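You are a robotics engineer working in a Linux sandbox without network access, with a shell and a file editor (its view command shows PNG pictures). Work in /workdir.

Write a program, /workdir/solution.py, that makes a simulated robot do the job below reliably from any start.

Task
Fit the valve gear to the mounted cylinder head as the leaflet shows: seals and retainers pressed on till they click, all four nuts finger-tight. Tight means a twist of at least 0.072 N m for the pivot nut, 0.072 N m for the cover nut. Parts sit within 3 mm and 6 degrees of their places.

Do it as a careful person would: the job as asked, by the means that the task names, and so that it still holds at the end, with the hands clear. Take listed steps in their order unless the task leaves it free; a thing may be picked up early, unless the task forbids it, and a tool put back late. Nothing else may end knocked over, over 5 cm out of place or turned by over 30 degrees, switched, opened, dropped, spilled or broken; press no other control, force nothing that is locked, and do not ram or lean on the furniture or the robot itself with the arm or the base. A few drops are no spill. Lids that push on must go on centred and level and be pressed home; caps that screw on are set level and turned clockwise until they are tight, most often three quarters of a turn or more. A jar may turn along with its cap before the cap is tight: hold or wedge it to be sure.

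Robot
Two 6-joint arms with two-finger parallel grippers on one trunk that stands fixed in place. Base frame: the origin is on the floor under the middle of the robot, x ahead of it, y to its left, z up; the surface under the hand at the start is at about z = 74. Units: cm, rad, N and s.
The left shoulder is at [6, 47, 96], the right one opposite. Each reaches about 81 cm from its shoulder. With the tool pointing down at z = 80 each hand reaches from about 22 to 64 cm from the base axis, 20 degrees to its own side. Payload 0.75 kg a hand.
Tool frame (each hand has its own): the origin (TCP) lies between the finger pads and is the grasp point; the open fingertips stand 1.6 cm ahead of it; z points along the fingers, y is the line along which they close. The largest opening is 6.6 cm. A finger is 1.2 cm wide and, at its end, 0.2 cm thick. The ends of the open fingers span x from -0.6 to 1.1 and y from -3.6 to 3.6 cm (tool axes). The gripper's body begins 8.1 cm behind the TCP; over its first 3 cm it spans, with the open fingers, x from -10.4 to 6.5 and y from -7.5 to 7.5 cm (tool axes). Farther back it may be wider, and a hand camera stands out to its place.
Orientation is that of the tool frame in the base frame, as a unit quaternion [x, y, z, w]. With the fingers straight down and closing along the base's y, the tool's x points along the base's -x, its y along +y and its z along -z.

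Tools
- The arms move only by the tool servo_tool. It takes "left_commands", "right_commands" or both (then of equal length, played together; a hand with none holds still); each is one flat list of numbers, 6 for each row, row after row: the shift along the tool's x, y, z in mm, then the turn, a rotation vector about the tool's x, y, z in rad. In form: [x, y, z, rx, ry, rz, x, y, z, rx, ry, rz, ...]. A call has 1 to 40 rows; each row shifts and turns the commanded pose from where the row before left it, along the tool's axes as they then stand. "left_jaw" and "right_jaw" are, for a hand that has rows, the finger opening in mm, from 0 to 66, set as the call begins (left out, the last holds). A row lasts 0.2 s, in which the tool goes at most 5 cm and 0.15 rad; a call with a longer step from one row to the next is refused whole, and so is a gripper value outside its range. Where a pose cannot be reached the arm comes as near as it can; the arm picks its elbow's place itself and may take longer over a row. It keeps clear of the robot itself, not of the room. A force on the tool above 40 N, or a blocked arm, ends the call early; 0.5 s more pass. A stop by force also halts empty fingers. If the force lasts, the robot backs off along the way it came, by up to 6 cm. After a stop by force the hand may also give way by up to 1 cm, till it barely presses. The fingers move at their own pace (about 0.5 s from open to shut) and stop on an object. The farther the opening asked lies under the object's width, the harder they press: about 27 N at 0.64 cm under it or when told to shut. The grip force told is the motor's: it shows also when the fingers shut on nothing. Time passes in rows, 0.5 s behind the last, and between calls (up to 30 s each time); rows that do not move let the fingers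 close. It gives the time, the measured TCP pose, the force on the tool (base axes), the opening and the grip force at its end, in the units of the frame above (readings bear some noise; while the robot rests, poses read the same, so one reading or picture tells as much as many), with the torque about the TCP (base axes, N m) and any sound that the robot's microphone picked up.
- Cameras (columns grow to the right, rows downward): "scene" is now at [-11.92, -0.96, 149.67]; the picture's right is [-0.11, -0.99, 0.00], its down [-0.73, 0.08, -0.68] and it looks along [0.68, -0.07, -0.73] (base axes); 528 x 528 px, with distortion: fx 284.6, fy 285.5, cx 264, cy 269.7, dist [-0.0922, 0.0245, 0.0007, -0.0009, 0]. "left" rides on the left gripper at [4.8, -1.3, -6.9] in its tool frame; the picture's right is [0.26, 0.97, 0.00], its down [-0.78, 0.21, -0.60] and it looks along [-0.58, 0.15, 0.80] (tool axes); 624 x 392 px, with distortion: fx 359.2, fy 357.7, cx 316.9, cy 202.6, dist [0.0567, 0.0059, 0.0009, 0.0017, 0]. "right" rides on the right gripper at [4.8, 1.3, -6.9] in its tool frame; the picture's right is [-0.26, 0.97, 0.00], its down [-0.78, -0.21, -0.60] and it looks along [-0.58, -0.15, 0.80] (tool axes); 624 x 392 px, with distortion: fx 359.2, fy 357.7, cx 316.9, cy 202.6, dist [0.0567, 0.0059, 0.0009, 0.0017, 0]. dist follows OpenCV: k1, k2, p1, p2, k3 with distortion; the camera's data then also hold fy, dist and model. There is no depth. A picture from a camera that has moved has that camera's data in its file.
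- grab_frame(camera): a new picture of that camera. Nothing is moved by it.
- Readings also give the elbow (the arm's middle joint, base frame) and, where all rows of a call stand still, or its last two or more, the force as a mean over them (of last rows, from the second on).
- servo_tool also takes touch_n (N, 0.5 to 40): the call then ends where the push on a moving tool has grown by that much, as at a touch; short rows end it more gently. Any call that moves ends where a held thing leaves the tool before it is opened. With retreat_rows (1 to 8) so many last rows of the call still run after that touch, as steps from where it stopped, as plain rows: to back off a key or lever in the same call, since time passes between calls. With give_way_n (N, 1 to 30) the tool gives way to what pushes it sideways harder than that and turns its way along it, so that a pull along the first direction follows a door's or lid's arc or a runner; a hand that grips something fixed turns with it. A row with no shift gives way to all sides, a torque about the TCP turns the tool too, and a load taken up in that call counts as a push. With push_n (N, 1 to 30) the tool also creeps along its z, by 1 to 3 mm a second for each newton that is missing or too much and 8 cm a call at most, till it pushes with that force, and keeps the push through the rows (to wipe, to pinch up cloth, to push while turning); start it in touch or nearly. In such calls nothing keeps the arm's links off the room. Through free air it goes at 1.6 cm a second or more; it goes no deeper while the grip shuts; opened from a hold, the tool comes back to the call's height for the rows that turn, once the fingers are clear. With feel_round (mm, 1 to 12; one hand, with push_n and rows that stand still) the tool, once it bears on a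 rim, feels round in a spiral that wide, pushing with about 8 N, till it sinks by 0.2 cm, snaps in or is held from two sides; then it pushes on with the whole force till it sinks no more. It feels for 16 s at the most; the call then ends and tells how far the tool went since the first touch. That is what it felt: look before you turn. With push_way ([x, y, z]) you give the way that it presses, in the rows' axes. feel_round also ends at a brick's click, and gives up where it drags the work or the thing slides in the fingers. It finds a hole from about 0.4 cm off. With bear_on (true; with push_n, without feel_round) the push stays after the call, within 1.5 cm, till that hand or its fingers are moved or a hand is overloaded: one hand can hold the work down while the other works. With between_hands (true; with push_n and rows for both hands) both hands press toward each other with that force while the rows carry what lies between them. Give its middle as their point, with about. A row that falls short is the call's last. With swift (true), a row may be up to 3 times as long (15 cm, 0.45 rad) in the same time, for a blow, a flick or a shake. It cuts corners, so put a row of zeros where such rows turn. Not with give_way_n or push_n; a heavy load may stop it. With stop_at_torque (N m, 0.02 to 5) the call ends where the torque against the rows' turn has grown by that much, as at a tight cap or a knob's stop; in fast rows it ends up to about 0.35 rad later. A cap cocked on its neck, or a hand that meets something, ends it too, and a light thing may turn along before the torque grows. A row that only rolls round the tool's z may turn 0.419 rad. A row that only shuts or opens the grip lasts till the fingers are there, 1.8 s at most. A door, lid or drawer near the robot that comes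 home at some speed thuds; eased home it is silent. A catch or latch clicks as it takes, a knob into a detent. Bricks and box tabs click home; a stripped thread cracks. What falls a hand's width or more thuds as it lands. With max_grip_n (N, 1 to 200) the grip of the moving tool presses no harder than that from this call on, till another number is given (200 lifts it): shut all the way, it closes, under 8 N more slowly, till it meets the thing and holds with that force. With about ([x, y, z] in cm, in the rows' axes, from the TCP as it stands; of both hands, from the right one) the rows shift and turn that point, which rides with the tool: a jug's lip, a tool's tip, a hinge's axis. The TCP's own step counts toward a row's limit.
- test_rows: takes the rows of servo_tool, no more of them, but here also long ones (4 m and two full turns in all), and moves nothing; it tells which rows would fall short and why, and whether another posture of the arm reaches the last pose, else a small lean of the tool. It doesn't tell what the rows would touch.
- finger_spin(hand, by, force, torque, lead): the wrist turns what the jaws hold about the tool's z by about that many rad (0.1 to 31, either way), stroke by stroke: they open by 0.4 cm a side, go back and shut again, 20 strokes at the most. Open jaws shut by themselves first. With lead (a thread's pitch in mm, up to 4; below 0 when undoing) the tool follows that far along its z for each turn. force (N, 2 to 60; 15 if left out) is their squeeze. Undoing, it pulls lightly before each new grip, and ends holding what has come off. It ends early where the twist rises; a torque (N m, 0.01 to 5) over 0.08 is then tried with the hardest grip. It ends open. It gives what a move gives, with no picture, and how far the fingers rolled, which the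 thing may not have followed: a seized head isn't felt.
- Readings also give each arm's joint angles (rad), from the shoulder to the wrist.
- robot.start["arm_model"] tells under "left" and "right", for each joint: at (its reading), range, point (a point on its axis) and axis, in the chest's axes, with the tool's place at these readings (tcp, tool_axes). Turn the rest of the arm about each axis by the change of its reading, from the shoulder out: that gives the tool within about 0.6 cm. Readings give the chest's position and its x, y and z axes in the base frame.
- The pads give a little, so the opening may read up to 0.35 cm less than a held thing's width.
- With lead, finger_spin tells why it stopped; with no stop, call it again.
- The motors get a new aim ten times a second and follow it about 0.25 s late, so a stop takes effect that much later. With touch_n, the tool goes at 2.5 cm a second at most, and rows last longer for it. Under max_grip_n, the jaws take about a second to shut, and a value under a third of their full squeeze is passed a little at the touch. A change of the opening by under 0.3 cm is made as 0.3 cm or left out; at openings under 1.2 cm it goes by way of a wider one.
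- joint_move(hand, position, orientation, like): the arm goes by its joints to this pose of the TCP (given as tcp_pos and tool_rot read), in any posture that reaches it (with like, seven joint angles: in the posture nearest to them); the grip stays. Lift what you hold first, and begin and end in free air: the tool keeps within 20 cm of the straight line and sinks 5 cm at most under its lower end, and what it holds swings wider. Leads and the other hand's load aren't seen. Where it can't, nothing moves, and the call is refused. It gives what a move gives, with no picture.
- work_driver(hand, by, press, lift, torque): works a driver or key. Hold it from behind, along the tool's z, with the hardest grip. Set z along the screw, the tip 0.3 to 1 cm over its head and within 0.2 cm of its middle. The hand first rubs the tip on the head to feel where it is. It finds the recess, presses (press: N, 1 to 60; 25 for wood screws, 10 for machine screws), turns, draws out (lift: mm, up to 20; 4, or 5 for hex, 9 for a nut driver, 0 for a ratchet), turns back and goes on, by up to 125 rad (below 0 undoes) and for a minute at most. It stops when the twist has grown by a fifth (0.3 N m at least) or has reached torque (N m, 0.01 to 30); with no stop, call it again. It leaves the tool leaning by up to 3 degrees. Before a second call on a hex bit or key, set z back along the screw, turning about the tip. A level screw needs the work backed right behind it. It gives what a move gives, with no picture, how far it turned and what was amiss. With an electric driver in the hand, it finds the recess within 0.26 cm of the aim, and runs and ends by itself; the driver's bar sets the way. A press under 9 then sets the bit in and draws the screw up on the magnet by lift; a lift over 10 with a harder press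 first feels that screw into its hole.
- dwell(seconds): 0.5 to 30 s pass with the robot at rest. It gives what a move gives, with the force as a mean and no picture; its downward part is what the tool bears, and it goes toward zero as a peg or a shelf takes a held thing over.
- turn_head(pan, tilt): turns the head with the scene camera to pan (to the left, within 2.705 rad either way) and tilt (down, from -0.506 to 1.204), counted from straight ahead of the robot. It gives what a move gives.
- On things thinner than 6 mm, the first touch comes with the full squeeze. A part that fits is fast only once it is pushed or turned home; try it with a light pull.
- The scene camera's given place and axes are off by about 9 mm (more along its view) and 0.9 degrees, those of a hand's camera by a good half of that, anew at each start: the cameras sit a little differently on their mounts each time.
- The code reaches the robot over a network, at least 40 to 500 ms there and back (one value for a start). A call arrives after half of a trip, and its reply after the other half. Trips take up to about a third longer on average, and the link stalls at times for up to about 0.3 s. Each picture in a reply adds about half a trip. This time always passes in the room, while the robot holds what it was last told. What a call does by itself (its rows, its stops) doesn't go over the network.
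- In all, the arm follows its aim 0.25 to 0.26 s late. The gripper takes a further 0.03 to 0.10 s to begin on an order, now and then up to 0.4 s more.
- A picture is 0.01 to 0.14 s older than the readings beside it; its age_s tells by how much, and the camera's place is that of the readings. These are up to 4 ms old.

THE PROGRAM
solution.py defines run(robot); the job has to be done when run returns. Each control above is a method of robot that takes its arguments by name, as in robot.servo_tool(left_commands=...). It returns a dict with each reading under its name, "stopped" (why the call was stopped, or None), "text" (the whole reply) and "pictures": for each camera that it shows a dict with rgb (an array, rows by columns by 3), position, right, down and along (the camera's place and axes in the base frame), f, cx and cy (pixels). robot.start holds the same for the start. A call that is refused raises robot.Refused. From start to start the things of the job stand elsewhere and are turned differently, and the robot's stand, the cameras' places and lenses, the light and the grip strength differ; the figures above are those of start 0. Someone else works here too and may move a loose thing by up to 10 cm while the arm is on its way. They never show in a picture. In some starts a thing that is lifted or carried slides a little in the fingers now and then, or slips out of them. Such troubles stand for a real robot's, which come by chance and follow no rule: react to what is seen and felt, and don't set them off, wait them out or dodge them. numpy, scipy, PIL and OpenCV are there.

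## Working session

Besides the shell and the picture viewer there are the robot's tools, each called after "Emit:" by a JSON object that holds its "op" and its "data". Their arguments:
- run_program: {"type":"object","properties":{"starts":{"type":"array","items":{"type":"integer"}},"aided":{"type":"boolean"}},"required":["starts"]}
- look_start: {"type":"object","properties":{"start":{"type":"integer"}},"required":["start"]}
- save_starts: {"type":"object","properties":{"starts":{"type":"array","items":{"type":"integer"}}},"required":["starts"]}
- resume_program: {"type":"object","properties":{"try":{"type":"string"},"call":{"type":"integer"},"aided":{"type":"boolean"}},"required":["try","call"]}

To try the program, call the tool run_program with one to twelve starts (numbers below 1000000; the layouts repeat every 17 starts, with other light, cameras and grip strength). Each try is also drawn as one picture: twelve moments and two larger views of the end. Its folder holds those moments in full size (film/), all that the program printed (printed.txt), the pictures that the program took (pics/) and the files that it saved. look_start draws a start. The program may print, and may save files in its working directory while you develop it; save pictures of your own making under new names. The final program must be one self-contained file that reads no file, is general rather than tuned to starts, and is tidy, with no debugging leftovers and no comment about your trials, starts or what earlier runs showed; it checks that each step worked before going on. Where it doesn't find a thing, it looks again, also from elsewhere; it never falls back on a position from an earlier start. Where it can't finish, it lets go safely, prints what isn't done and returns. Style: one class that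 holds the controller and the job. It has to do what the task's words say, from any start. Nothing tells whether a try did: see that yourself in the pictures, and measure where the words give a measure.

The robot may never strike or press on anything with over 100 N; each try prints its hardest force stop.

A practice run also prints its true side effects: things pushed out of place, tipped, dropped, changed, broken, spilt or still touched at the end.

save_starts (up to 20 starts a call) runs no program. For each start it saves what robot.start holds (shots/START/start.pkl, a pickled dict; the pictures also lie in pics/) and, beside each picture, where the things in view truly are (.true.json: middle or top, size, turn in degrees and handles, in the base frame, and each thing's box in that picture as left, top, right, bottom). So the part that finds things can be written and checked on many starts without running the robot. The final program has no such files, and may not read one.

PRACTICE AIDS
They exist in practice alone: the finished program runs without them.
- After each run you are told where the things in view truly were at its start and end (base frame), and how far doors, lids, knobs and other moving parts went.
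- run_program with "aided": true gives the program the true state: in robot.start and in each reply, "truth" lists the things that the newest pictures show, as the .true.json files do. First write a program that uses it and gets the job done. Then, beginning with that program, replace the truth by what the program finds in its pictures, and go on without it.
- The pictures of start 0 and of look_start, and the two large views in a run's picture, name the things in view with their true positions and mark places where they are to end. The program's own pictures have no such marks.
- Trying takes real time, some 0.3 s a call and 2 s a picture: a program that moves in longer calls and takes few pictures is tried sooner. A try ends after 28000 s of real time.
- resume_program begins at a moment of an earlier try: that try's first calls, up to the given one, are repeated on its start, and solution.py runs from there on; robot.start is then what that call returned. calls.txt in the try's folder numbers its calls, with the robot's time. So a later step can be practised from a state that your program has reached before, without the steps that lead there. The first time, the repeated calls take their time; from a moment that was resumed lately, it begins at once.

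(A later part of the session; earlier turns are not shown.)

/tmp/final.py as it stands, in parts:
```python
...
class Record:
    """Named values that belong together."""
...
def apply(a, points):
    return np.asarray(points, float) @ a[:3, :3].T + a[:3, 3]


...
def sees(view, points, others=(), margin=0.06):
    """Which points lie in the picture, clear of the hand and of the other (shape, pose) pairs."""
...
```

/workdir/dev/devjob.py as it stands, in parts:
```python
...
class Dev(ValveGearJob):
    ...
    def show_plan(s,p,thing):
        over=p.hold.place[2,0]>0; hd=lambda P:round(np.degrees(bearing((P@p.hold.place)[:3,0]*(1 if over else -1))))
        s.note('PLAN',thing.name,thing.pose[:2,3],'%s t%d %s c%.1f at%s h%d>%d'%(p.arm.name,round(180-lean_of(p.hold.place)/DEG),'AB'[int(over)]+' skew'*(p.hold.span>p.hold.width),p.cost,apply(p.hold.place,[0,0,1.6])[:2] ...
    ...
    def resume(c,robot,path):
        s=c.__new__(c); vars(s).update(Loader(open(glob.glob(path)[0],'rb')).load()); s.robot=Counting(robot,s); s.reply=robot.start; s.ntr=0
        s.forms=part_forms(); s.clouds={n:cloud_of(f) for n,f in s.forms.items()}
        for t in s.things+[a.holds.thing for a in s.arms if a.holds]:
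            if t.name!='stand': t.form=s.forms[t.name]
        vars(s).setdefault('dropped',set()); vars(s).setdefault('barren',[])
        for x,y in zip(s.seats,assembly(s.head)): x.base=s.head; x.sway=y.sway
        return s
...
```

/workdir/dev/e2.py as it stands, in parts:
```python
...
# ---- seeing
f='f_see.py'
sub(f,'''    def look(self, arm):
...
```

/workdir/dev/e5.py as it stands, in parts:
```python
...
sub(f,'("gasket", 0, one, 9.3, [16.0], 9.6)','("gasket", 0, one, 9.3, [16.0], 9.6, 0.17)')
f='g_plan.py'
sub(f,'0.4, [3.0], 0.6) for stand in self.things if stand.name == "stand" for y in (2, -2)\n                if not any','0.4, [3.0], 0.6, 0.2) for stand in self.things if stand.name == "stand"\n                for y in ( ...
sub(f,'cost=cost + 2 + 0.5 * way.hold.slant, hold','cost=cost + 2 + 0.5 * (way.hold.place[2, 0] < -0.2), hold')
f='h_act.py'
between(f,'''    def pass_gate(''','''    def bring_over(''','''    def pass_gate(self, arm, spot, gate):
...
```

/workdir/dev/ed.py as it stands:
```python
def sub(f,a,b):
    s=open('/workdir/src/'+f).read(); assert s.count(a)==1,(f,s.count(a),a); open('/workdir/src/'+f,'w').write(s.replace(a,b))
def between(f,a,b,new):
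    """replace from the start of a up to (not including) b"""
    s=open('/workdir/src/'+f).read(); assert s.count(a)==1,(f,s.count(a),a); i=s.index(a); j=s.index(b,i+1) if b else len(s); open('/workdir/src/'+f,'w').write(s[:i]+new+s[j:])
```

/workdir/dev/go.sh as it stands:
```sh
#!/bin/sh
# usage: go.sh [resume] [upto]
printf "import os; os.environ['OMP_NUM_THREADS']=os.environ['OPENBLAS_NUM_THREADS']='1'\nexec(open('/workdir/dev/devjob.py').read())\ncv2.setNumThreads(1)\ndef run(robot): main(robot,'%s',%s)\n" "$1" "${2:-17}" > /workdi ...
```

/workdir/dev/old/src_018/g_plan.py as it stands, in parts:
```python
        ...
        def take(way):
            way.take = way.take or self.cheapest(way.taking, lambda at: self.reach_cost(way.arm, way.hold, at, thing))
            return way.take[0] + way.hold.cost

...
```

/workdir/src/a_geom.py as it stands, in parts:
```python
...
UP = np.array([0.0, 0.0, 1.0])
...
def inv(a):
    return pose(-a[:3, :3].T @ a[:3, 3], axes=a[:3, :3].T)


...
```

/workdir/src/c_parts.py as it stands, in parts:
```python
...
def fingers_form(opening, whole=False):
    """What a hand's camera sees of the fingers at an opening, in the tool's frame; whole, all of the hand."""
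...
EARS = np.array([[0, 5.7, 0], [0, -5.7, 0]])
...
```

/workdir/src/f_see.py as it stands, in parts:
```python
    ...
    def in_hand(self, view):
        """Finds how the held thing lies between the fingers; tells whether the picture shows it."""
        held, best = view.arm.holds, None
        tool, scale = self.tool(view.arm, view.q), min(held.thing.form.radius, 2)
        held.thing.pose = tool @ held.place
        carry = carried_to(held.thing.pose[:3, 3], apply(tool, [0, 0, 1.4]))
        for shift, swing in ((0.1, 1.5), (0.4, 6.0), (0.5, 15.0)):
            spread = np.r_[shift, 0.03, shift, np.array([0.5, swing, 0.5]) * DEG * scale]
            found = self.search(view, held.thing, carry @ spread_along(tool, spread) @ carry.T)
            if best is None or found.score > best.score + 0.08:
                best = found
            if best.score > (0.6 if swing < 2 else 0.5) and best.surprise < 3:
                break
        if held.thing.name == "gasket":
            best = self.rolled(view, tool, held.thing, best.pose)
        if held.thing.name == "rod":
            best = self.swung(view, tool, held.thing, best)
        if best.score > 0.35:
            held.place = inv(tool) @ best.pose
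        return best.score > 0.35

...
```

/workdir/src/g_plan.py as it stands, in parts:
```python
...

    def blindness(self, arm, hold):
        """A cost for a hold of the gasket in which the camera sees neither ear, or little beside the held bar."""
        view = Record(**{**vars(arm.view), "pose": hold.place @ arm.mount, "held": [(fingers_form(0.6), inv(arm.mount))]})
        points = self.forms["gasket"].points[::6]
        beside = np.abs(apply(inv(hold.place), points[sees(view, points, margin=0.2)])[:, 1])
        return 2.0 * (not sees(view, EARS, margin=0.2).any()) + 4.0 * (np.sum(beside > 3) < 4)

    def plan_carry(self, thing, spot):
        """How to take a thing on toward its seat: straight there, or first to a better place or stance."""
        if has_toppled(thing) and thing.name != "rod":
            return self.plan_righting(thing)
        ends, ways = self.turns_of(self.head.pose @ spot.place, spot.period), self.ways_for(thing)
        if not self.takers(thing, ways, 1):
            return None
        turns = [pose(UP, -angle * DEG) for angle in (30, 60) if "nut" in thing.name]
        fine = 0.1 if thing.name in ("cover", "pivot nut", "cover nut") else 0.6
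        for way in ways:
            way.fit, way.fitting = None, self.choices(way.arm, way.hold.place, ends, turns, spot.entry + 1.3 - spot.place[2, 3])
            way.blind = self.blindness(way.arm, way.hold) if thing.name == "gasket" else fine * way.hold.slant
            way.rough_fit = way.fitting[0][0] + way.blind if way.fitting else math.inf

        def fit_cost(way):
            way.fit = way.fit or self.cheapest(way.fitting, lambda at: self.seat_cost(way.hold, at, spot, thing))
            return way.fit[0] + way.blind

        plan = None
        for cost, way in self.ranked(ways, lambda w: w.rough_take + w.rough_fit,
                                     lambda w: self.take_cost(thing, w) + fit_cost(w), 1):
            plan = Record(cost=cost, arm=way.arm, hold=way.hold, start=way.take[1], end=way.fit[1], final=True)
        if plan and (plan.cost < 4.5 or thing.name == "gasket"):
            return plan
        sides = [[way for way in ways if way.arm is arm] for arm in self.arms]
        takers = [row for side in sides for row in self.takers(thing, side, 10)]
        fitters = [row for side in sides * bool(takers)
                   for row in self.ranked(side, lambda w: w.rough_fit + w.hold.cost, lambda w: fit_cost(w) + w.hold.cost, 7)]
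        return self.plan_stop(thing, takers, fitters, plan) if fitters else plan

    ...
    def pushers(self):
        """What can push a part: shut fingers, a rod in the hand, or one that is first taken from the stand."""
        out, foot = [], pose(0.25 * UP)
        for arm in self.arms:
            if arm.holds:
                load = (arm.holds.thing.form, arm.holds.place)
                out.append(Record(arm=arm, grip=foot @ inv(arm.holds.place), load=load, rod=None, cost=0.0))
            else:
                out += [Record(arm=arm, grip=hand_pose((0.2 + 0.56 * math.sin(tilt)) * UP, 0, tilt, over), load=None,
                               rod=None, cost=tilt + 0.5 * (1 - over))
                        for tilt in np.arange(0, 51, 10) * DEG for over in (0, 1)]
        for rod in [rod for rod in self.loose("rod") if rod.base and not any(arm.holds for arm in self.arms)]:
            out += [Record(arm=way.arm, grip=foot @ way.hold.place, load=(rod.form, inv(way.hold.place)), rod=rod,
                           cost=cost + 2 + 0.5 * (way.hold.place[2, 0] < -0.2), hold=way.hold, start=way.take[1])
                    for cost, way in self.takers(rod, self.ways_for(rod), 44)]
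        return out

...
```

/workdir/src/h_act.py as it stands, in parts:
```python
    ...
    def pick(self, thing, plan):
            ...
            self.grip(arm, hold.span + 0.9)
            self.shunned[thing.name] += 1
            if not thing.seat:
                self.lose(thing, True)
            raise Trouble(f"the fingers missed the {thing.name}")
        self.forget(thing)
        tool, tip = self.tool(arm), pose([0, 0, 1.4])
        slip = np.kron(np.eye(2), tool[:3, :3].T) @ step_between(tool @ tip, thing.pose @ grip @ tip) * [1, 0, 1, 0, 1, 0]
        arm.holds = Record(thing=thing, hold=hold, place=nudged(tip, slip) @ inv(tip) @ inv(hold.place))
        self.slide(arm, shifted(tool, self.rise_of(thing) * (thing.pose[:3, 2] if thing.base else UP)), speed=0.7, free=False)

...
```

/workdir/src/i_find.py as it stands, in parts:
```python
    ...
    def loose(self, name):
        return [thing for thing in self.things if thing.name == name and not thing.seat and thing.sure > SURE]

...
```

```bash
cd /workdir; python3 - <<'E'
import sys; sys.path.insert(0,'dev')
from ed import *
between('g_plan.py','''    def blindness(self, arm, hold):''','''    def plan_carry(''','''    def blindness(self, arm, name, hold):
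        """A cost for a hold in which the camera sees a part badly: the rod's foot, the gasket's ears, the others' bores."""
        if name not in ("gasket", "rod"):
            return hold.slant * (0.1 if name in ("cover", "pivot nut", "cover nut") else 0.6)
        view = Record(**{**vars(arm.view), "pose": hold.place @ arm.mount, "held": [(fingers_form(0.6), inv(arm.mount))]})
        if name == "rod":
            return 0.5 * max(4 - sees(view, np.outer(np.arange(8), UP), margin=0.05).sum(), 0)
        points = self.forms["gasket"].points[::6]
        beside = np.abs(apply(inv(hold.place), points[sees(view, points, margin=0.2)])[:, 1])
        return 2.0 * (not sees(view, EARS, margin=0.2).any()) + 4.0 * (np.sum(beside > 3) < 4)

''')
sub('g_plan.py','''        fine = 0.1 if thing.name in ("cover", "pivot nut", "cover nut") else 0.6
''','')
sub('g_plan.py','''self.blindness(way.arm, way.hold) if thing.name == "gasket" else fine * way.hold.slant''','''self.blindness(way.arm, thing.name, way.hold)''')
sub('g_plan.py','''cost=cost + 2 + 0.5 * (way.hold.place[2, 0] < -0.2), hold=way.hold, start=way.take[1])''','''cost=cost + 2 + 0.5 * self.blindness(way.arm, "rod", way.hold), hold=way.hold, start=way.take[1])''')
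sub('f_see.py','''        for shift, swing in ((0.1, 1.5), (0.4, 6.0), (0.5, 15.0)):
''','''        usual = (0.1, 1.5) if not (held.thing.name == "rod" and held.thing.base) else (0.03, 1.0) if held.seen else (0.1, 0.3)
        for shift, swing in (usual, (0.4, 6.0), (0.5, 15.0)):
''')
sub('f_see.py','''            held.place = inv(tool) @ best.pose
''','''            held.place, held.seen = inv(tool) @ best.pose, True
''')
sub('h_act.py','''arm.holds = Record(thing=thing, hold=hold, place=''','''arm.holds = Record(thing=thing, hold=hold, seen=False, place=''')
E
cat > /tmp/t13.py <<'E'
import sys; sys.path.insert(0,'/workdir/dev')
exec(open('/workdir/dev/devjob.py').read())
Dev.note=lambda s,*a: print(*[np.round(x,2) if isinstance(x,(float,np.ndarray)) else x for x in a])
for run in sys.argv[1:]:
  for k in (7,8):
    J=Dev.resume(Record(start={'clock':0}),'/workdir/runs/045_start%s/ck_%02d.pkl'%(run,k))
    for t in J.loose('rod')[:1]:
        t0=time.time(); p=J.plan_carry(t,J.seats[k]); print(run,k,round(time.time()-t0,1),end=' '); J.show_plan(p,t)
E
export OMP_NUM_THREADS=1; python3 /tmp/t13.py 69 70 73 75 77 81 84 76; sh dev/go.sh; python3 -m pyflakes --version 2>/dev/null
```

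```text
69 7 1.3 PLAN rod [40.55 40.57] left t0 B c0.0 at[0. 0.] h170>160 
69 8 1.2 PLAN rod [40.89 41.75] left t0 A c0.0 at[0. 0.] h-80>20 
70 7 1.6 PLAN rod [45.16 21.9 ] left t45 B c2.8 at[0. 0.] h-160>0 
70 8 1.8 PLAN rod [45.15 21.88] left t40 B c3.3 at[0. 0.] h-170>-60 
73 7 2.0 PLAN rod [35.99 15.48] right t35 A c1.8 at[0. 0.] h80>110 
73 8 1.1 PLAN rod [35.96 11.48] right t25 A c0.6 at[0. 0.] h60>120 
75 7 3.0 PLAN rod [40.24 16.2 ] right t45 B c3.4 at[0. 0.] h40>0 
75 8 1.5 PLAN rod [40.17 12.22] right t35 B c1.3 at[0. 0.] h50>110 
77 7 1.3 PLAN rod [45.44 21.19] left t40 A c3.9 at[0. 0.] h-160>-49 
77 8 1.3 PLAN rod [45.46 17.57] right t50 A c4.2 at[0. 0.] h61>1 
81 7 2.8 PLAN rod [40.03 26.93] left t15 B c1.2 at[0. 0.] h159>0 
81 8 1.7 PLAN rod [39.72 27.01] left t25 A c1.6 at[0. 0.] h180>-70 
84 7 1.6 PLAN rod [45.64 21.76] left t40 B c3.6 at[0. 0.] h-169>-49 
84 8 2.1 PLAN rod [45.75 17.76] left t50 B c4.4 at[0. 0.] h71>-59 
76 7 2.0 PLAN rod [41.29 21.13] left t30 A c2.3 at[0. 0.] h169>0 
76 8 1.8 PLAN rod [40.91 21.72] left t30 A c3.0 at[0. 0.] h169>-60 
```

```bash
cd /workdir && cat solution.py | head -30 && ls runs | tail -5 && wc -l src/*.py
```

```text
import os; os.environ['OMP_NUM_THREADS']=os.environ['OPENBLAS_NUM_THREADS']='1'
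exec(open('/workdir/dev/devjob.py').read())
cv2.setNumThreads(1)
def run(robot): main(robot,'',17)
045_start81
045_start82
045_start83
045_start84
046_start72
   193 src/a_geom.py
   209 src/b_view.py
   250 src/c_parts.py
    87 src/d_arm.py
   268 src/e_drive.py
   210 src/f_see.py
   471 src/g_plan.py
   404 src/h_act.py
   357 src/i_find.py
   148 src/j_job.py
  2597 total
```

Emit:
{"op": "run_program", "data": {"starts": [85,86,87,88,89,90,91,92,93,94,95,96], "aided": true}}

```text
start 85: the program ran to its end; ended at 2229 s after 1037 calls; force stops 0; side effects: none; picture: runs/047_start85/film.png
truly, at the start (base frame, cm): valve spring middle [29.8, 29.0, 75.5], turned 35.0 degrees; push rod middle [35.5, 21.0, 79.8], turned -90.0 degrees; rocker arm middle [25.1, -30.4, 74.5], turned 128.0 degrees; valve spring middle [39.3, -17.7, 75.5], turned -2.0 degrees; push rod middle [35.5, 17.0, 79.8], turned -90.0 degrees; rocker arm middle [32.1, -10.5, 74.5], turned -69.0 degrees; guide plate middle [32.9, -32.7, 74.8], turned 180.0 degrees; cork gasket middle [47.6, -27.0, 74.6], turned -92.0 degrees; rocker cover middle [45.6, 18.8, 77.5], turned 89.0 degrees; stem seal middle [36.9, 26.8, 74.4], turned 13.0 degrees; spring retainer middle [30.5, 2.7, 74.4], turned -173.0 degrees; spring retainer middle [24.7, -36.7, 74.4], turned -62.0 degrees; pivot nut middle [51.7, 8.1, 74.6], turned 44.0 degrees; pivot nut middle [30.3, 20.6, 74.6], turned -176.0 degrees; cover nut middle [55.9, -16.1, 74.5], turned -88.0 degrees; cover nut middle [40.4, 7.4, 74.5], turned 50.0 degrees
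truly, at the end (base frame, cm): cork gasket middle [45.1, -3.0, 83.5], turned -89.0 degrees; rocker cover middle [45.0, -3.0, 87.1], turned -90.0 degrees; cover nut middle [45.1, -8.7, 89.6], turned 50.0 degrees; cover nut middle [45.1, 2.7, 89.6], turned 173.0 degrees; steel plate middle [32.5, 50.0, 74.9], turned -90.0 degrees; bronze bush middle [33.5, 40.0, 74.6], turned -90.0 degrees; orange banded socket middle [26.3, -55.5, 75.5], turned -90.0 degrees; thrust washer middle [40.5, 40.0, 74.9], turned -90.0 degrees; pink banded socket middle [31.7, -58.3, 75.5], turned -90.0 degrees; green banded socket middle [26.3, -61.1, 75.5], turned -90.0 degrees; yellow banded socket middle [31.7, -63.9, 75.5], turned -90.0 degrees; steel plate middle [32.5, 63.5, 74.9], turned -90.0 degrees; clutch hub middle [48.5, 48.8, 76.1], turned -90.0 degrees; black banded socket middle [26.3, -66.7, 75.5], turned -90.0 degrees; white banded socket middle [31.7, -69.5, 75.5], turned -90.0 degrees; clutch basket middle [48.5, 63.5, 75.7], turned -90.0 degrees
the pivot nut has left the fingers; trying again
the arm was stopped on its way; trying again
the cover nut has left the fingers; trying again
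the valve gear is fitted

start 86: the program ran to its end; ended at 2930 s after 1165 calls; force stops 0; side effects: none; picture: runs/047_start86/film.png
truly, at the start (base frame, cm): valve spring middle [51.9, 42.9, 75.5], turned -59.0 degrees; push rod middle [40.5, 46.0, 79.8], turned -90.0 degrees; rocker arm middle [61.1, 20.9, 74.5], turned -23.0 degrees; valve spring middle [56.6, 32.1, 75.5], turned -82.0 degrees; push rod middle [40.5, 42.0, 79.8], turned -90.0 degrees; rocker arm middle [43.0, 12.2, 74.5], turned 61.0 degrees; guide plate middle [41.6, -10.5, 74.8], turned 54.0 degrees; cork gasket middle [53.8, 4.4, 74.6], turned -90.0 degrees; rocker cover middle [58.9, 55.0, 77.5], turned 114.0 degrees; stem seal middle [38.3, 30.4, 74.4], turned -51.0 degrees; stem seal middle [43.6, 51.2, 74.4], turned -107.0 degrees; spring retainer middle [37.4, 23.0, 74.4], turned -61.0 degrees; spring retainer middle [33.8, 0.2, 74.4], turned -149.0 degrees; pivot nut middle [53.1, 36.5, 74.6], turned -144.0 degrees; pivot nut middle [31.6, 50.8, 74.6], turned -122.0 degrees; cover nut middle [28.1, -7.2, 74.5], turned 135.0 degrees
truly, at the end (base frame, cm): cork gasket middle [50.1, 21.9, 83.5], turned -90.0 degrees; rocker cover middle [50.1, 22.0, 87.1], turned -89.0 degrees; cover nut middle [50.1, 16.3, 89.6], turned -149.0 degrees; cover nut middle [50.1, 27.7, 89.6], turned -69.0 degrees; black banded socket middle [31.3, -41.7, 75.5], turned -90.0 degrees; green banded socket middle [31.3, -36.1, 75.5], turned -90.0 degrees; white banded socket middle [36.7, -44.5, 75.5], turned -90.0 degrees; yellow banded socket middle [36.7, -38.9, 75.5], turned -90.0 degrees; orange banded socket middle [31.3, -30.5, 75.5], turned -90.0 degrees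; pink banded socket middle [36.7, -33.3, 75.5], turned -90.0 degrees; call-out tray middle [54.5, -42.0, 75.4], turned -90.0 degrees; bronze bush middle [38.5, 65.0, 74.6], turned -90.0 degrees; thrust washer middle [45.5, 65.0, 74.9], turned -90.0 degrees
the fingers missed the gasket; trying again
the valve gear is fitted

start 87: the program ran to its end; ended at 3328 s after 1712 calls; force stops 0; side effects: none; picture: runs/047_start87/film.png
truly, at the start (base frame, cm): valve spring middle [42.4, 9.1, 75.5], turned -89.0 degrees; push rod middle [45.5, 26.0, 79.8], turned -90.0 degrees; rocker arm middle [37.8, 4.5, 74.5], turned -4.0 degrees; valve spring middle [41.9, -7.3, 75.5], turned 105.0 degrees; push rod middle [45.5, 22.0, 79.8], turned -90.0 degrees; rocker arm middle [51.4, -30.7, 74.5], turned -79.0 degrees; guide plate middle [41.8, -31.5, 74.8], turned 102.0 degrees; cork gasket middle [57.5, -20.3, 74.8], turned -90.0 degrees; rocker cover middle [55.2, 30.9, 77.5], turned 113.0 degrees; stem seal middle [44.3, 14.4, 74.4], turned -127.0 degrees; stem seal middle [45.9, -23.6, 74.4], turned -63.0 degrees; spring retainer middle [45.8, -17.8, 74.4], turned 3.0 degrees; spring retainer middle [50.0, 16.3, 74.4], turned -53.0 degrees; pivot nut middle [34.1, 22.8, 74.6], turned -113.0 degrees; pivot nut middle [55.4, 14.8, 74.6], turned -173.0 degrees; cover nut middle [48.1, -5.7, 74.5], turned 26.0 degrees
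truly, at the end (base frame, cm): cork gasket middle [53.1, 1.6, 84.8], turned -81.0 degrees; rocker cover middle [55.0, 1.9, 90.4], turned -90.0 degrees; orange banded socket middle [36.3, -50.5, 75.5], turned -90.0 degrees; green banded socket middle [36.3, -56.1, 75.5], turned -90.0 degrees; valve gear leaflet middle [83.3, 7.3, 87.3], turned -78.0 degrees; pink banded socket middle [41.7, -53.3, 75.5], turned -90.0 degrees; black banded socket middle [36.3, -61.7, 75.5], turned -90.0 degrees; yellow banded socket middle [41.7, -58.9, 75.5], turned -90.0 degrees; white banded socket middle [41.7, -64.5, 75.5], turned -90.0 degrees
the rocker is no longer where it was; trying again

start 88: the program ran to its end; ended at 2982 s after 1402 calls; force stops 2, the hardest at 43 N; side effects: none; picture: runs/047_start88/film.png
truly, at the start (base frame, cm): valve spring middle [42.1, 21.4, 75.5], turned 133.0 degrees; push rod middle [45.5, 31.0, 79.8], turned -90.0 degrees; rocker arm middle [42.9, -8.7, 74.5], turned -100.0 degrees; valve spring middle [50.3, 24.3, 75.5], turned 180.0 degrees; push rod middle [45.5, 27.0, 79.8], turned -90.0 degrees; rocker arm middle [34.6, -14.0, 74.5], turned 160.0 degrees; guide plate middle [45.1, -17.8, 74.8], turned -97.0 degrees; cork gasket middle [57.9, -8.9, 74.6], turned -88.0 degrees; rocker cover middle [60.5, 37.1, 77.5], turned 82.0 degrees; stem seal middle [62.9, 21.1, 74.4], turned -48.0 degrees; stem seal middle [37.0, -0.1, 74.4], turned -59.0 degrees; spring retainer middle [45.1, -3.5, 74.4], turned -38.0 degrees; spring retainer middle [34.9, 4.9, 74.4], turned -174.0 degrees; pivot nut middle [53.4, 16.1, 74.6], turned -165.0 degrees; pivot nut middle [35.3, -21.7, 74.6], turned 163.0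 degrees; cover nut middle [58.6, 21.1, 74.5], turned -6.0 degrees
truly, at the end (base frame, cm): valve spring middle [52.8, 4.7, 83.9], turned 11.0 degrees; push rod middle [57.9, 9.2, 81.0], turned 79.0 degrees; rocker arm middle [55.4, 9.2, 86.7], turned -91.0 degrees; valve spring middle [52.8, 9.2, 83.9], turned 79.0 degrees; rocker arm middle [55.4, 4.8, 86.7], turned -91.0 degrees; guide plate middle [56.6, 7.0, 84.2], turned -90.0 degrees; cork gasket middle [55.7, 7.0, 83.5], turned -96.0 degrees; rocker cover middle [60.5, 37.1, 77.5], turned 82.0 degrees; stem seal middle [52.8, 9.2, 83.4], turned -59.0 degrees; stem seal middle [52.8, 4.8, 83.4], turned -50.0 degrees; spring retainer middle [52.8, 4.8, 85.6], turned -71.0 degrees; spring retainer middle [52.8, 9.2, 85.6], turned 35.0 degrees; pivot nut middle [55.5, 9.2, 87.6], turned -114.0 degrees; cover nut middle [58.6, 21.1, 74.5], turned -6.0 degrees; cover nut middle [40.9, 11.9, 74.5], turned -40.0 degrees; valve gear leaflet middle [81.5, -0.4, 87.3], turned -103.0 degrees
the fingers missed the plate; trying again
the rod does not go on; trying again
the rod does not go on; trying again
the fingers missed the rod; trying again
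the rocker lies otherwise than it seemed from afar; trying again
the arm was stopped on its way; trying again
the arm was stopped on its way; trying again
the gasket is caught where no hand can take it; trying again
the gasket is caught where no hand can take it; trying again
the gasket is caught where no hand can take it; trying again
the gasket is caught where no hand can take it; trying again
the gasket is caught where no hand can take it; trying again
the gasket is caught where no hand can take it; trying again
the gasket is caught where no hand can take it; trying again
the gasket is caught where no hand can take it; trying again

start 89: the program ran to its end; ended at 3594 s after 1403 calls; force stops 0; side effects: none; picture: runs/047_start89/film.png
truly, at the start (base frame, cm): valve spring middle [31.4, 24.4, 75.5], turned 92.0 degrees; push rod middle [40.5, 31.0, 79.8], turned -90.0 degrees; rocker arm middle [28.6, 1.9, 74.5], turned 4.0 degrees; valve spring middle [47.2, 16.1, 75.5], turned -112.0 degrees; push rod middle [40.5, 27.0, 79.8], turned -90.0 degrees; rocker arm middle [44.4, -7.0, 74.5], turned -13.0 degrees; guide plate middle [39.8, 0.5, 74.8], turned -10.0 degrees; cork gasket middle [56.0, -9.4, 74.6], turned -88.0 degrees; rocker cover middle [57.7, 36.1, 77.5], turned -26.0 degrees; stem seal middle [39.3, -23.4, 74.4], turned -28.0 degrees; spring retainer middle [38.6, 14.7, 74.4], turned -39.0 degrees; pivot nut middle [61.2, 17.7, 74.6], turned 8.0 degrees; pivot nut middle [38.1, 22.3, 74.6], turned -36.0 degrees; cover nut middle [37.6, -17.5, 74.5], turned -139.0 degrees; bronze bush middle [38.5, 50.0, 74.6], turned -90.0 degrees; thrust washer middle [45.5, 50.0, 74.9], turned -90.0 degrees
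truly, at the end (base frame, cm): rocker arm middle [50.5, 9.3, 86.7], turned -91.0 degrees; rocker arm middle [50.5, 4.9, 86.7], turned -89.0 degrees; guide plate middle [51.6, 7.0, 84.2], turned -90.0 degrees; cork gasket middle [35.2, -8.4, 74.1], turned -164.0 degrees; rocker cover middle [57.7, 36.1, 77.5], turned -26.0 degrees; cover nut middle [37.6, -17.5, 74.5], turned -139.0 degrees; thrust washer middle [45.5, 50.0, 74.9], turned -90.0 degrees; bronze bush middle [38.5, 50.0, 74.6], turned -90.0 degrees; clutch hub middle [53.5, 58.8, 76.1], turned -90.0 degrees; steel plate middle [37.5, 60.0, 74.9], turned -90.0 degrees; orange banded socket middle [31.3, -45.5, 75.5], turned -90.0 degrees; green banded socket middle [31.3, -51.1, 75.5], turned -90.0 degrees; clutch basket middle [53.5, 73.5, 75.7], turned -90.0 degrees; pink banded socket middle [36.7, -48.3, 75.5], turned -90.0 degrees; black banded socket middle [31.3, -56.7, 75.5], turned -90.0 degrees; yellow banded socket middle [36.7, -53.9, 75.5], turned -90.0 degrees
a pose is out of reach; trying again
the rod does not go on; trying again
the fingers missed the rod; trying again
the gasket does not go on; trying again
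the gasket does not go on; trying again
the gasket does not go on; trying again
the gasket does not go on; trying again
a pose is out of reach; trying again
the gasket does not go on; trying again
the fingers missed the gasket; trying again
the gasket is nowhere to be seen; trying again
the gasket is nowhere to be seen; trying again
the gasket is nowhere to be seen; trying again
the gasket is nowhere to be seen; trying again
the gasket is nowhere to be seen; trying again

start 90: the program ran to its end; ended at 2649 s after 1226 calls; force stops 0; side effects: none; picture: runs/047_start90/film.png
truly, at the start (base frame, cm): valve spring middle [36.0, -7.3, 75.5], turned -175.0 degrees; push rod middle [35.5, 16.0, 79.8], turned -90.0 degrees; rocker arm middle [30.0, -2.5, 74.5], turned -83.0 degrees; valve spring middle [33.2, -17.7, 75.5], turned -102.0 degrees; push rod middle [35.5, 12.0, 79.8], turned -90.0 degrees; rocker arm middle [38.0, -39.2, 74.5], turned 59.0 degrees; guide plate middle [34.8, -25.9, 74.8], turned 20.0 degrees; cork gasket middle [54.2, -30.1, 74.6], turned -79.0 degrees; rocker cover middle [51.0, 21.9, 77.5], turned 98.0 degrees; stem seal middle [55.9, -17.9, 74.4], turned 151.0 degrees; stem seal middle [42.0, 3.8, 74.4], turned 114.0 degrees; spring retainer middle [42.5, -17.4, 74.4], turned 98.0 degrees; spring retainer middle [40.8, 10.6, 74.4], turned 61.0 degrees; pivot nut middle [37.6, -0.5, 74.6], turned -116.0 degrees; pivot nut middle [47.7, 1.5, 74.6], turned -92.0 degrees; cover nut middle [30.4, -8.6, 74.5], turned -5.0 degrees
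truly, at the end (base frame, cm): guide plate middle [46.6, -8.0, 84.2], turned -89.0 degrees; cork gasket middle [45.1, -8.1, 83.5], turned 90.0 degrees; rocker cover middle [45.1, -8.1, 87.1], turned -90.0 degrees; cover nut middle [45.1, -13.7, 89.6], turned -69.0 degrees; cover nut middle [45.1, -2.3, 89.6], turned 49.0 degrees; steel plate middle [32.5, 45.0, 74.9], turned -90.0 degrees; bronze bush middle [33.5, 35.0, 74.6], turned -90.0 degrees; steel plate middle [32.5, 58.5, 74.9], turned -90.0 degrees; orange banded socket middle [26.3, -60.5, 75.5], turned -90.0 degrees; thrust washer middle [40.5, 35.0, 74.9], turned -90.0 degrees; pink banded socket middle [31.7, -63.3, 75.5], turned -90.0 degrees; green banded socket middle [26.3, -66.1, 75.5], turned -90.0 degrees; clutch hub middle [48.5, 43.8, 76.1], turned -90.0 degrees; yellow banded socket middle [31.7, -68.9, 75.5], turned -90.0 degrees; clutch basket middle [48.5, 58.5, 75.7], turned -90.0 degrees; black banded socket middle [26.3, -71.7, 75.5], turned -90.0 degrees
the gasket lies otherwise than it seemed from afar; trying again
the gasket does not go on; trying again
the fingers missed the gasket; trying again
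the valve gear is fitted

start 91: the program ran to its end; ended at 2241 s after 1073 calls; force stops 0; side effects: none; picture: runs/047_start91/film.png
truly, at the start (base frame, cm): valve spring middle [52.9, 32.7, 75.5], turned 33.0 degrees; push rod middle [40.5, 46.0, 79.8], turned -90.0 degrees; rocker arm middle [31.2, 27.2, 74.5], turned -151.0 degrees; valve spring middle [30.6, 37.2, 75.5], turned -74.0 degrees; push rod middle [40.5, 42.0, 79.8], turned -90.0 degrees; rocker arm middle [47.3, -10.3, 74.5], turned -139.0 degrees; guide plate middle [38.4, -9.5, 74.8], turned -88.0 degrees; cork gasket middle [58.1, 0.6, 74.7], turned -92.0 degrees; rocker cover middle [56.7, 52.5, 77.5], turned -77.0 degrees; stem seal middle [45.1, 2.9, 74.4], turned 141.0 degrees; stem seal middle [46.5, 8.7, 74.4], turned -151.0 degrees; spring retainer middle [41.0, 23.2, 74.4], turned -93.0 degrees; spring retainer middle [35.7, 13.3, 74.4], turned -30.0 degrees; pivot nut middle [31.8, 33.1, 74.6], turned -95.0 degrees; pivot nut middle [53.6, 41.3, 74.6], turned -61.0 degrees; cover nut middle [59.4, 38.0, 74.5], turned 18.0 degrees
truly, at the end (base frame, cm): rocker cover middle [50.0, 22.1, 87.1], turned -90.0 degrees; cover nut middle [50.1, 27.7, 89.6], turned -70.0 degrees; cover nut middle [50.1, 16.3, 89.6], turned 51.0 degrees; black banded socket middle [31.3, -41.7, 75.5], turned -90.0 degrees; green banded socket middle [31.3, -36.1, 75.5], turned -90.0 degrees; white banded socket middle [36.7, -44.5, 75.5], turned -90.0 degrees; yellow banded socket middle [36.7, -38.9, 75.5], turned -90.0 degrees; orange banded socket middle [31.3, -30.5, 75.5], turned -90.0 degrees; pink banded socket middle [36.7, -33.3, 75.5], turned -90.0 degrees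; call-out tray middle [54.5, -42.0, 75.4], turned -90.0 degrees; bronze bush middle [38.5, 65.0, 74.6], turned -90.0 degrees; thrust washer middle [45.5, 65.0, 74.9], turned -90.0 degrees
the gasket lies otherwise than it seemed from afar; trying again
the gasket lies otherwise than it seemed from afar; trying again
the cover nut has left the fingers; trying again
the valve gear is fitted

start 92: the program ran to its end; ended at 2644 s after 1384 calls; force stops 1, the hardest at 41 N; side effects: none; picture: runs/047_start92/film.png
truly, at the start (base frame, cm): valve spring middle [31.2, 12.3, 75.5], turned -40.0 degrees; push rod middle [40.5, 16.0, 79.8], turned -90.0 degrees; rocker arm middle [37.3, 0.5, 74.5], turned 121.0 degrees; valve spring middle [33.1, 24.3, 75.5], turned 173.0 degrees; push rod middle [40.5, 12.0, 79.8], turned -90.0 degrees; rocker arm middle [37.3, -42.1, 74.5], turned 113.0 degrees; guide plate middle [36.8, -20.9, 74.8], turned 93.0 degrees; cork gasket middle [53.0, -29.3, 74.9], turned -86.0 degrees; rocker cover middle [56.1, 16.5, 77.5], turned 155.0 degrees; stem seal middle [51.6, 2.3, 74.4], turned -61.0 degrees; spring retainer middle [41.0, -28.0, 74.4], turned -61.0 degrees; spring retainer middle [62.8, -29.6, 74.4], turned -79.0 degrees; cover nut middle [48.0, -41.1, 74.5], turned 1.0 degrees; cover nut middle [60.0, -19.2, 74.5], turned -100.0 degrees; orange banded socket middle [31.3, -60.5, 75.5], turned -90.0 degrees; pink banded socket middle [36.7, -63.3, 75.5], turned -90.0 degrees
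truly, at the end (base frame, cm): rocker cover middle [50.1, -8.0, 87.1], turned -90.0 degrees; steel plate middle [37.5, 45.0, 74.9], turned -90.0 degrees; bronze bush middle [38.5, 35.0, 74.6], turned -90.0 degrees; orange banded socket middle [31.3, -60.5, 75.5], turned -90.0 degrees; steel plate middle [37.5, 58.5, 74.9], turned -90.0 degrees; thrust washer middle [45.5, 35.0, 74.9], turned -90.0 degrees; pink banded socket middle [36.7, -63.3, 75.5], turned -90.0 degrees; green banded socket middle [31.3, -66.1, 75.5], turned -90.0 degrees; yellow banded socket middle [36.7, -68.9, 75.5], turned -90.0 degrees; clutch hub middle [53.5, 43.8, 76.1], turned -90.0 degrees; black banded socket middle [31.3, -71.7, 75.5], turned -90.0 degrees; clutch basket middle [53.5, 58.5, 75.7], turned -90.0 degrees
the valve gear is fitted

start 93: the program ran to its end; ended at 899 s after 389 calls; force stops 0; side effects: none; picture: runs/047_start93/film.png
truly, at the start (base frame, cm): valve spring middle [36.9, -6.8, 75.5], turned 85.0 degrees; push rod middle [40.5, 26.0, 79.8], turned -90.0 degrees; rocker arm middle [59.0, -1.1, 74.5], turned -19.0 degrees; valve spring middle [30.6, 8.4, 75.5], turned 4.0 degrees; push rod middle [40.5, 22.0, 79.8], turned -90.0 degrees; rocker arm middle [31.3, -12.9, 74.5], turned -125.0 degrees; guide plate middle [42.6, -22.6, 74.8], turned 68.0 degrees; cork gasket middle [53.7, -14.7, 74.6], turned -97.0 degrees; rocker cover middle [52.7, 30.1, 77.5], turned 173.0 degrees; stem seal middle [33.0, 18.5, 74.4], turned -19.0 degrees; stem seal middle [41.8, -9.8, 74.4], turned 124.0 degrees; spring retainer middle [49.9, 13.0, 74.4], turned -84.0 degrees; spring retainer middle [34.1, 3.4, 74.4], turned 57.0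 degrees; pivot nut middle [38.7, 11.3, 74.6], turned -110.0 degrees; pivot nut middle [26.9, -23.1, 74.6], turned -158.0 degrees; cover nut middle [39.9, 0.6, 74.5], turned 15.0 degrees
truly, at the end (base frame, cm): valve spring middle [47.9, -0.2, 83.9], turned 134.0 degrees; push rod middle [53.0, 4.2, 81.0], turned 96.0 degrees; rocker arm middle [59.0, -1.1, 74.5], turned -19.0 degrees; valve spring middle [47.8, 4.2, 83.9], turned -131.0 degrees; push rod middle [53.0, -0.2, 81.0], turned 41.0 degrees; rocker arm middle [50.5, 4.2, 86.7], turned -90.0 degrees; guide plate middle [51.6, 2.0, 84.2], turned -90.0 degrees; cork gasket middle [53.7, -14.7, 74.6], turned -97.0 degrees; rocker cover middle [52.7, 30.1, 77.5], turned 173.0 degrees; stem seal middle [47.8, 4.2, 83.4], turned -147.0 degrees; spring retainer middle [47.8, 4.2, 85.6], turned 16.0 degrees; spring retainer middle [47.8, -0.2, 85.6], turned 47.0 degrees; pivot nut middle [26.9, -23.1, 74.6], turned -158.0 degrees; cover nut middle [39.9, 0.6, 74.5], turned 15.0 degrees; valve gear leaflet middle [79.1, 5.2, 87.3], turned -82.0 degrees; orange banded socket middle [31.3, -50.5, 75.5], turned -90.0 degrees
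no hand can take the rocker; trying again
no hand can take the rocker; trying again
no hand can take the rocker; trying again
no hand can take the rocker; trying again
no hand can take the rocker; trying again
no hand can take the rocker; trying again
no hand can take the rocker; trying again
no hand can take the rocker; trying again
no hand can take the rocker; trying again
no hand can take the rocker; trying again
no hand can take the rocker; trying again
no hand can take the rocker; trying again

start 94: the program ran to its end; ended at 2053 s after 556 calls; force stops 2, the hardest at 44 N; side effects: none; picture: runs/047_start94/film.png
truly, at the start (base frame, cm): valve spring middle [58.4, 25.1, 75.5], turned -152.0 degrees; push rod middle [45.5, 21.0, 79.8], turned -90.0 degrees; rocker arm middle [47.4, -18.2, 74.5], turned -61.0 degrees; valve spring middle [46.5, -6.0, 75.5], turned 61.0 degrees; push rod middle [45.5, 17.0, 79.8], turned -90.0 degrees; rocker arm middle [35.4, -18.7, 74.5], turned -147.0 degrees; guide plate middle [47.1, -37.1, 74.8], turned 7.0 degrees; cork gasket middle [58.6, -20.8, 74.6], turned -95.0 degrees; rocker cover middle [62.2, 10.8, 77.5], turned 21.0 degrees; stem seal middle [62.2, 20.9, 74.4], turned 103.0 degrees; stem seal middle [42.0, 4.2, 74.4], turned -93.0 degrees; spring retainer middle [57.5, 31.7, 74.4], turned -67.0 degrees; spring retainer middle [49.8, -26.1, 74.4], turned 98.0 degrees; pivot nut middle [67.6, -17.3, 74.6], turned -28.0 degrees; pivot nut middle [46.4, -13.1, 74.6], turned -161.0 degrees; cover nut middle [39.0, 13.5, 74.5], turned 66.0 degrees
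truly, at the end (base frame, cm): valve spring middle [58.4, 25.1, 75.5], turned -152.0 degrees; push rod middle [45.5, 21.0, 79.8], turned -90.0 degrees; rocker arm middle [47.4, -18.2, 74.5], turned -61.0 degrees; valve spring middle [46.5, -6.0, 75.5], turned 61.0 degrees; push rod middle [45.5, 17.0, 79.8], turned -90.0 degrees; rocker arm middle [35.4, -18.7, 74.5], turned -147.0 degrees; guide plate middle [47.1, -37.1, 74.8], turned 7.0 degrees; cork gasket middle [58.6, -20.8, 74.6], turned -95.0 degrees; rocker cover middle [62.2, 10.8, 77.5], turned 21.0 degrees; spring retainer middle [57.5, 31.7, 74.4], turned -67.0 degrees; spring retainer middle [49.8, -26.1, 74.4], turned 98.0 degrees; pivot nut middle [67.6, -17.3, 74.6], turned -28.0 degrees; pivot nut middle [46.4, -13.1, 74.6], turned -161.0 degrees; cover nut middle [49.7, 11.0, 74.5], turned 45.0 degrees; orange banded socket middle [36.3, -55.5, 75.5], turned -90.0 degrees; pink banded socket middle [41.7, -58.3, 75.5], turned -90.0 degrees
the seal is not on its seat; trying again
the seal is nowhere to be seen; trying again
the seal is nowhere to be seen; trying again
the seal is nowhere to be seen; trying again
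the seal is nowhere to be seen; trying again
the seal is nowhere to be seen; trying again
the seal is nowhere to be seen; trying again
the seal is nowhere to be seen; trying again
the seal is nowhere to be seen; trying again
the arm was stopped on its way; trying again
the seal is nowhere to be seen; trying again
the seal is nowhere to be seen; trying again
the seal is nowhere to be seen; trying again

start 95: the program ran to its end; ended at 2799 s after 1445 calls; force stops 0; side effects: none; picture: runs/047_start95/film.png
truly, at the start (base frame, cm): valve spring middle [37.7, -5.7, 75.5], turned 37.0 degrees; push rod middle [45.5, 16.0, 79.8], turned -90.0 degrees; rocker arm middle [39.2, 4.8, 74.5], turned 101.0 degrees; valve spring middle [49.0, -17.4, 75.5], turned 57.0 degrees; push rod middle [45.5, 12.0, 79.8], turned -90.0 degrees; rocker arm middle [38.1, -31.8, 74.5], turned 106.0 degrees; guide plate middle [51.2, -42.0, 74.8], turned -106.0 degrees; cork gasket middle [58.3, -27.9, 74.9], turned -91.0 degrees; rocker cover middle [64.4, 15.8, 77.5], turned -7.0 degrees; stem seal middle [41.4, -1.0, 74.4], turned -6.0 degrees; stem seal middle [51.1, 3.8, 74.4], turned -166.0 degrees; spring retainer middle [41.7, -21.1, 74.4], turned -85.0 degrees; spring retainer middle [49.9, -24.2, 74.4], turned -87.0 degrees; pivot nut middle [54.1, 13.7, 74.6], turned 7.0 degrees; pivot nut middle [50.5, -30.9, 74.6], turned -28.0 degrees; cover nut middle [41.1, 22.2, 74.5], turned -3.0 degrees
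truly, at the end (base frame, cm): cork gasket middle [55.1, -7.9, 83.5], turned -90.0 degrees; rocker cover middle [55.1, -7.9, 87.1], turned -90.0 degrees; cover nut middle [55.1, -2.3, 89.6], turned 135.0 degrees; steel plate middle [42.5, 45.0, 74.9], turned -90.0 degrees; orange banded socket middle [36.3, -60.5, 75.5], turned -90.0 degrees; bronze bush middle [43.5, 35.0, 74.6], turned -90.0 degrees; steel plate middle [42.5, 58.5, 74.9], turned -90.0 degrees; green banded socket middle [36.3, -66.1, 75.5], turned -90.0 degrees; pink banded socket middle [41.7, -63.3, 75.5], turned -90.0 degrees; thrust washer middle [50.5, 35.0, 74.9], turned -90.0 degrees; yellow banded socket middle [41.7, -68.9, 75.5], turned -90.0 degrees; black banded socket middle [36.3, -71.7, 75.5], turned -90.0 degrees
the plate is no longer where it was; trying again
the valve gear is fitted

start 96: the program ran to its end; ended at 2627 s after 1148 calls; force stops 1, the hardest at 52 N; side effects: none; picture: runs/047_start96/film.png
truly, at the start (base frame, cm): valve spring middle [31.4, 3.1, 75.5], turned -116.0 degrees; push rod middle [35.5, 26.0, 79.8], turned -90.0 degrees; rocker arm middle [57.2, -3.2, 74.5], turned 160.0 degrees; valve spring middle [36.1, -6.4, 75.5], turned 133.0 degrees; push rod middle [35.5, 22.0, 79.8], turned -90.0 degrees; rocker arm middle [35.3, -14.3, 74.5], turned 91.0 degrees; guide plate middle [35.8, -25.0, 74.8], turned -169.0 degrees; cork gasket middle [48.2, -18.5, 74.9], turned -90.0 degrees; rocker cover middle [52.7, 21.9, 77.5], turned -2.0 degrees; stem seal middle [33.6, -18.9, 74.4], turned -79.0 degrees; stem seal middle [53.1, -6.6, 74.4], turned 176.0 degrees; spring retainer middle [36.5, 15.0, 74.4], turned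 -6.0 degrees; spring retainer middle [43.3, -33.8, 74.4], turned 36.0 degrees; pivot nut middle [42.8, -7.0, 74.6], turned -105.0 degrees; pivot nut middle [54.4, 13.1, 74.6], turned 2.0 degrees; cover nut middle [35.0, -31.9, 74.5], turned 52.0 degrees
truly, at the end (base frame, cm): push rod middle [47.1, -11.1, 74.3], turned 8.0 degrees; cork gasket middle [45.1, 2.0, 83.5], turned 90.0 degrees; rocker cover middle [45.1, 2.0, 87.1], turned -90.0 degrees; cover nut middle [45.1, 7.7, 89.6], turned 119.0 degrees; orange banded socket middle [26.3, -50.5, 75.5], turned -90.0 degrees; bronze bush middle [33.5, 45.0, 74.6], turned -90.0 degrees; pink banded socket middle [31.7, -53.3, 75.5], turned -90.0 degrees; green banded socket middle [26.3, -56.1, 75.5], turned -90.0 degrees; steel plate middle [32.5, 55.0, 74.9], turned -90.0 degrees; thrust washer middle [40.5, 45.0, 74.9], turned -90.0 degrees; yellow banded socket middle [31.7, -58.9, 75.5], turned -90.0 degrees; black banded socket middle [26.3, -61.7, 75.5], turned -90.0 degrees; white banded socket middle [31.7, -64.5, 75.5], turned -90.0 degrees; clutch hub middle [48.5, 53.8, 76.1], turned -90.0 degrees; steel plate middle [32.5, 68.5, 74.9], turned -90.0 degrees; call-out tray middle [49.5, -62.0, 75.4], turned -90.0 degrees
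the spring is no longer where it was; trying again
the fingers keep missing the cover nut; trying again
the valve gear is fitted
```

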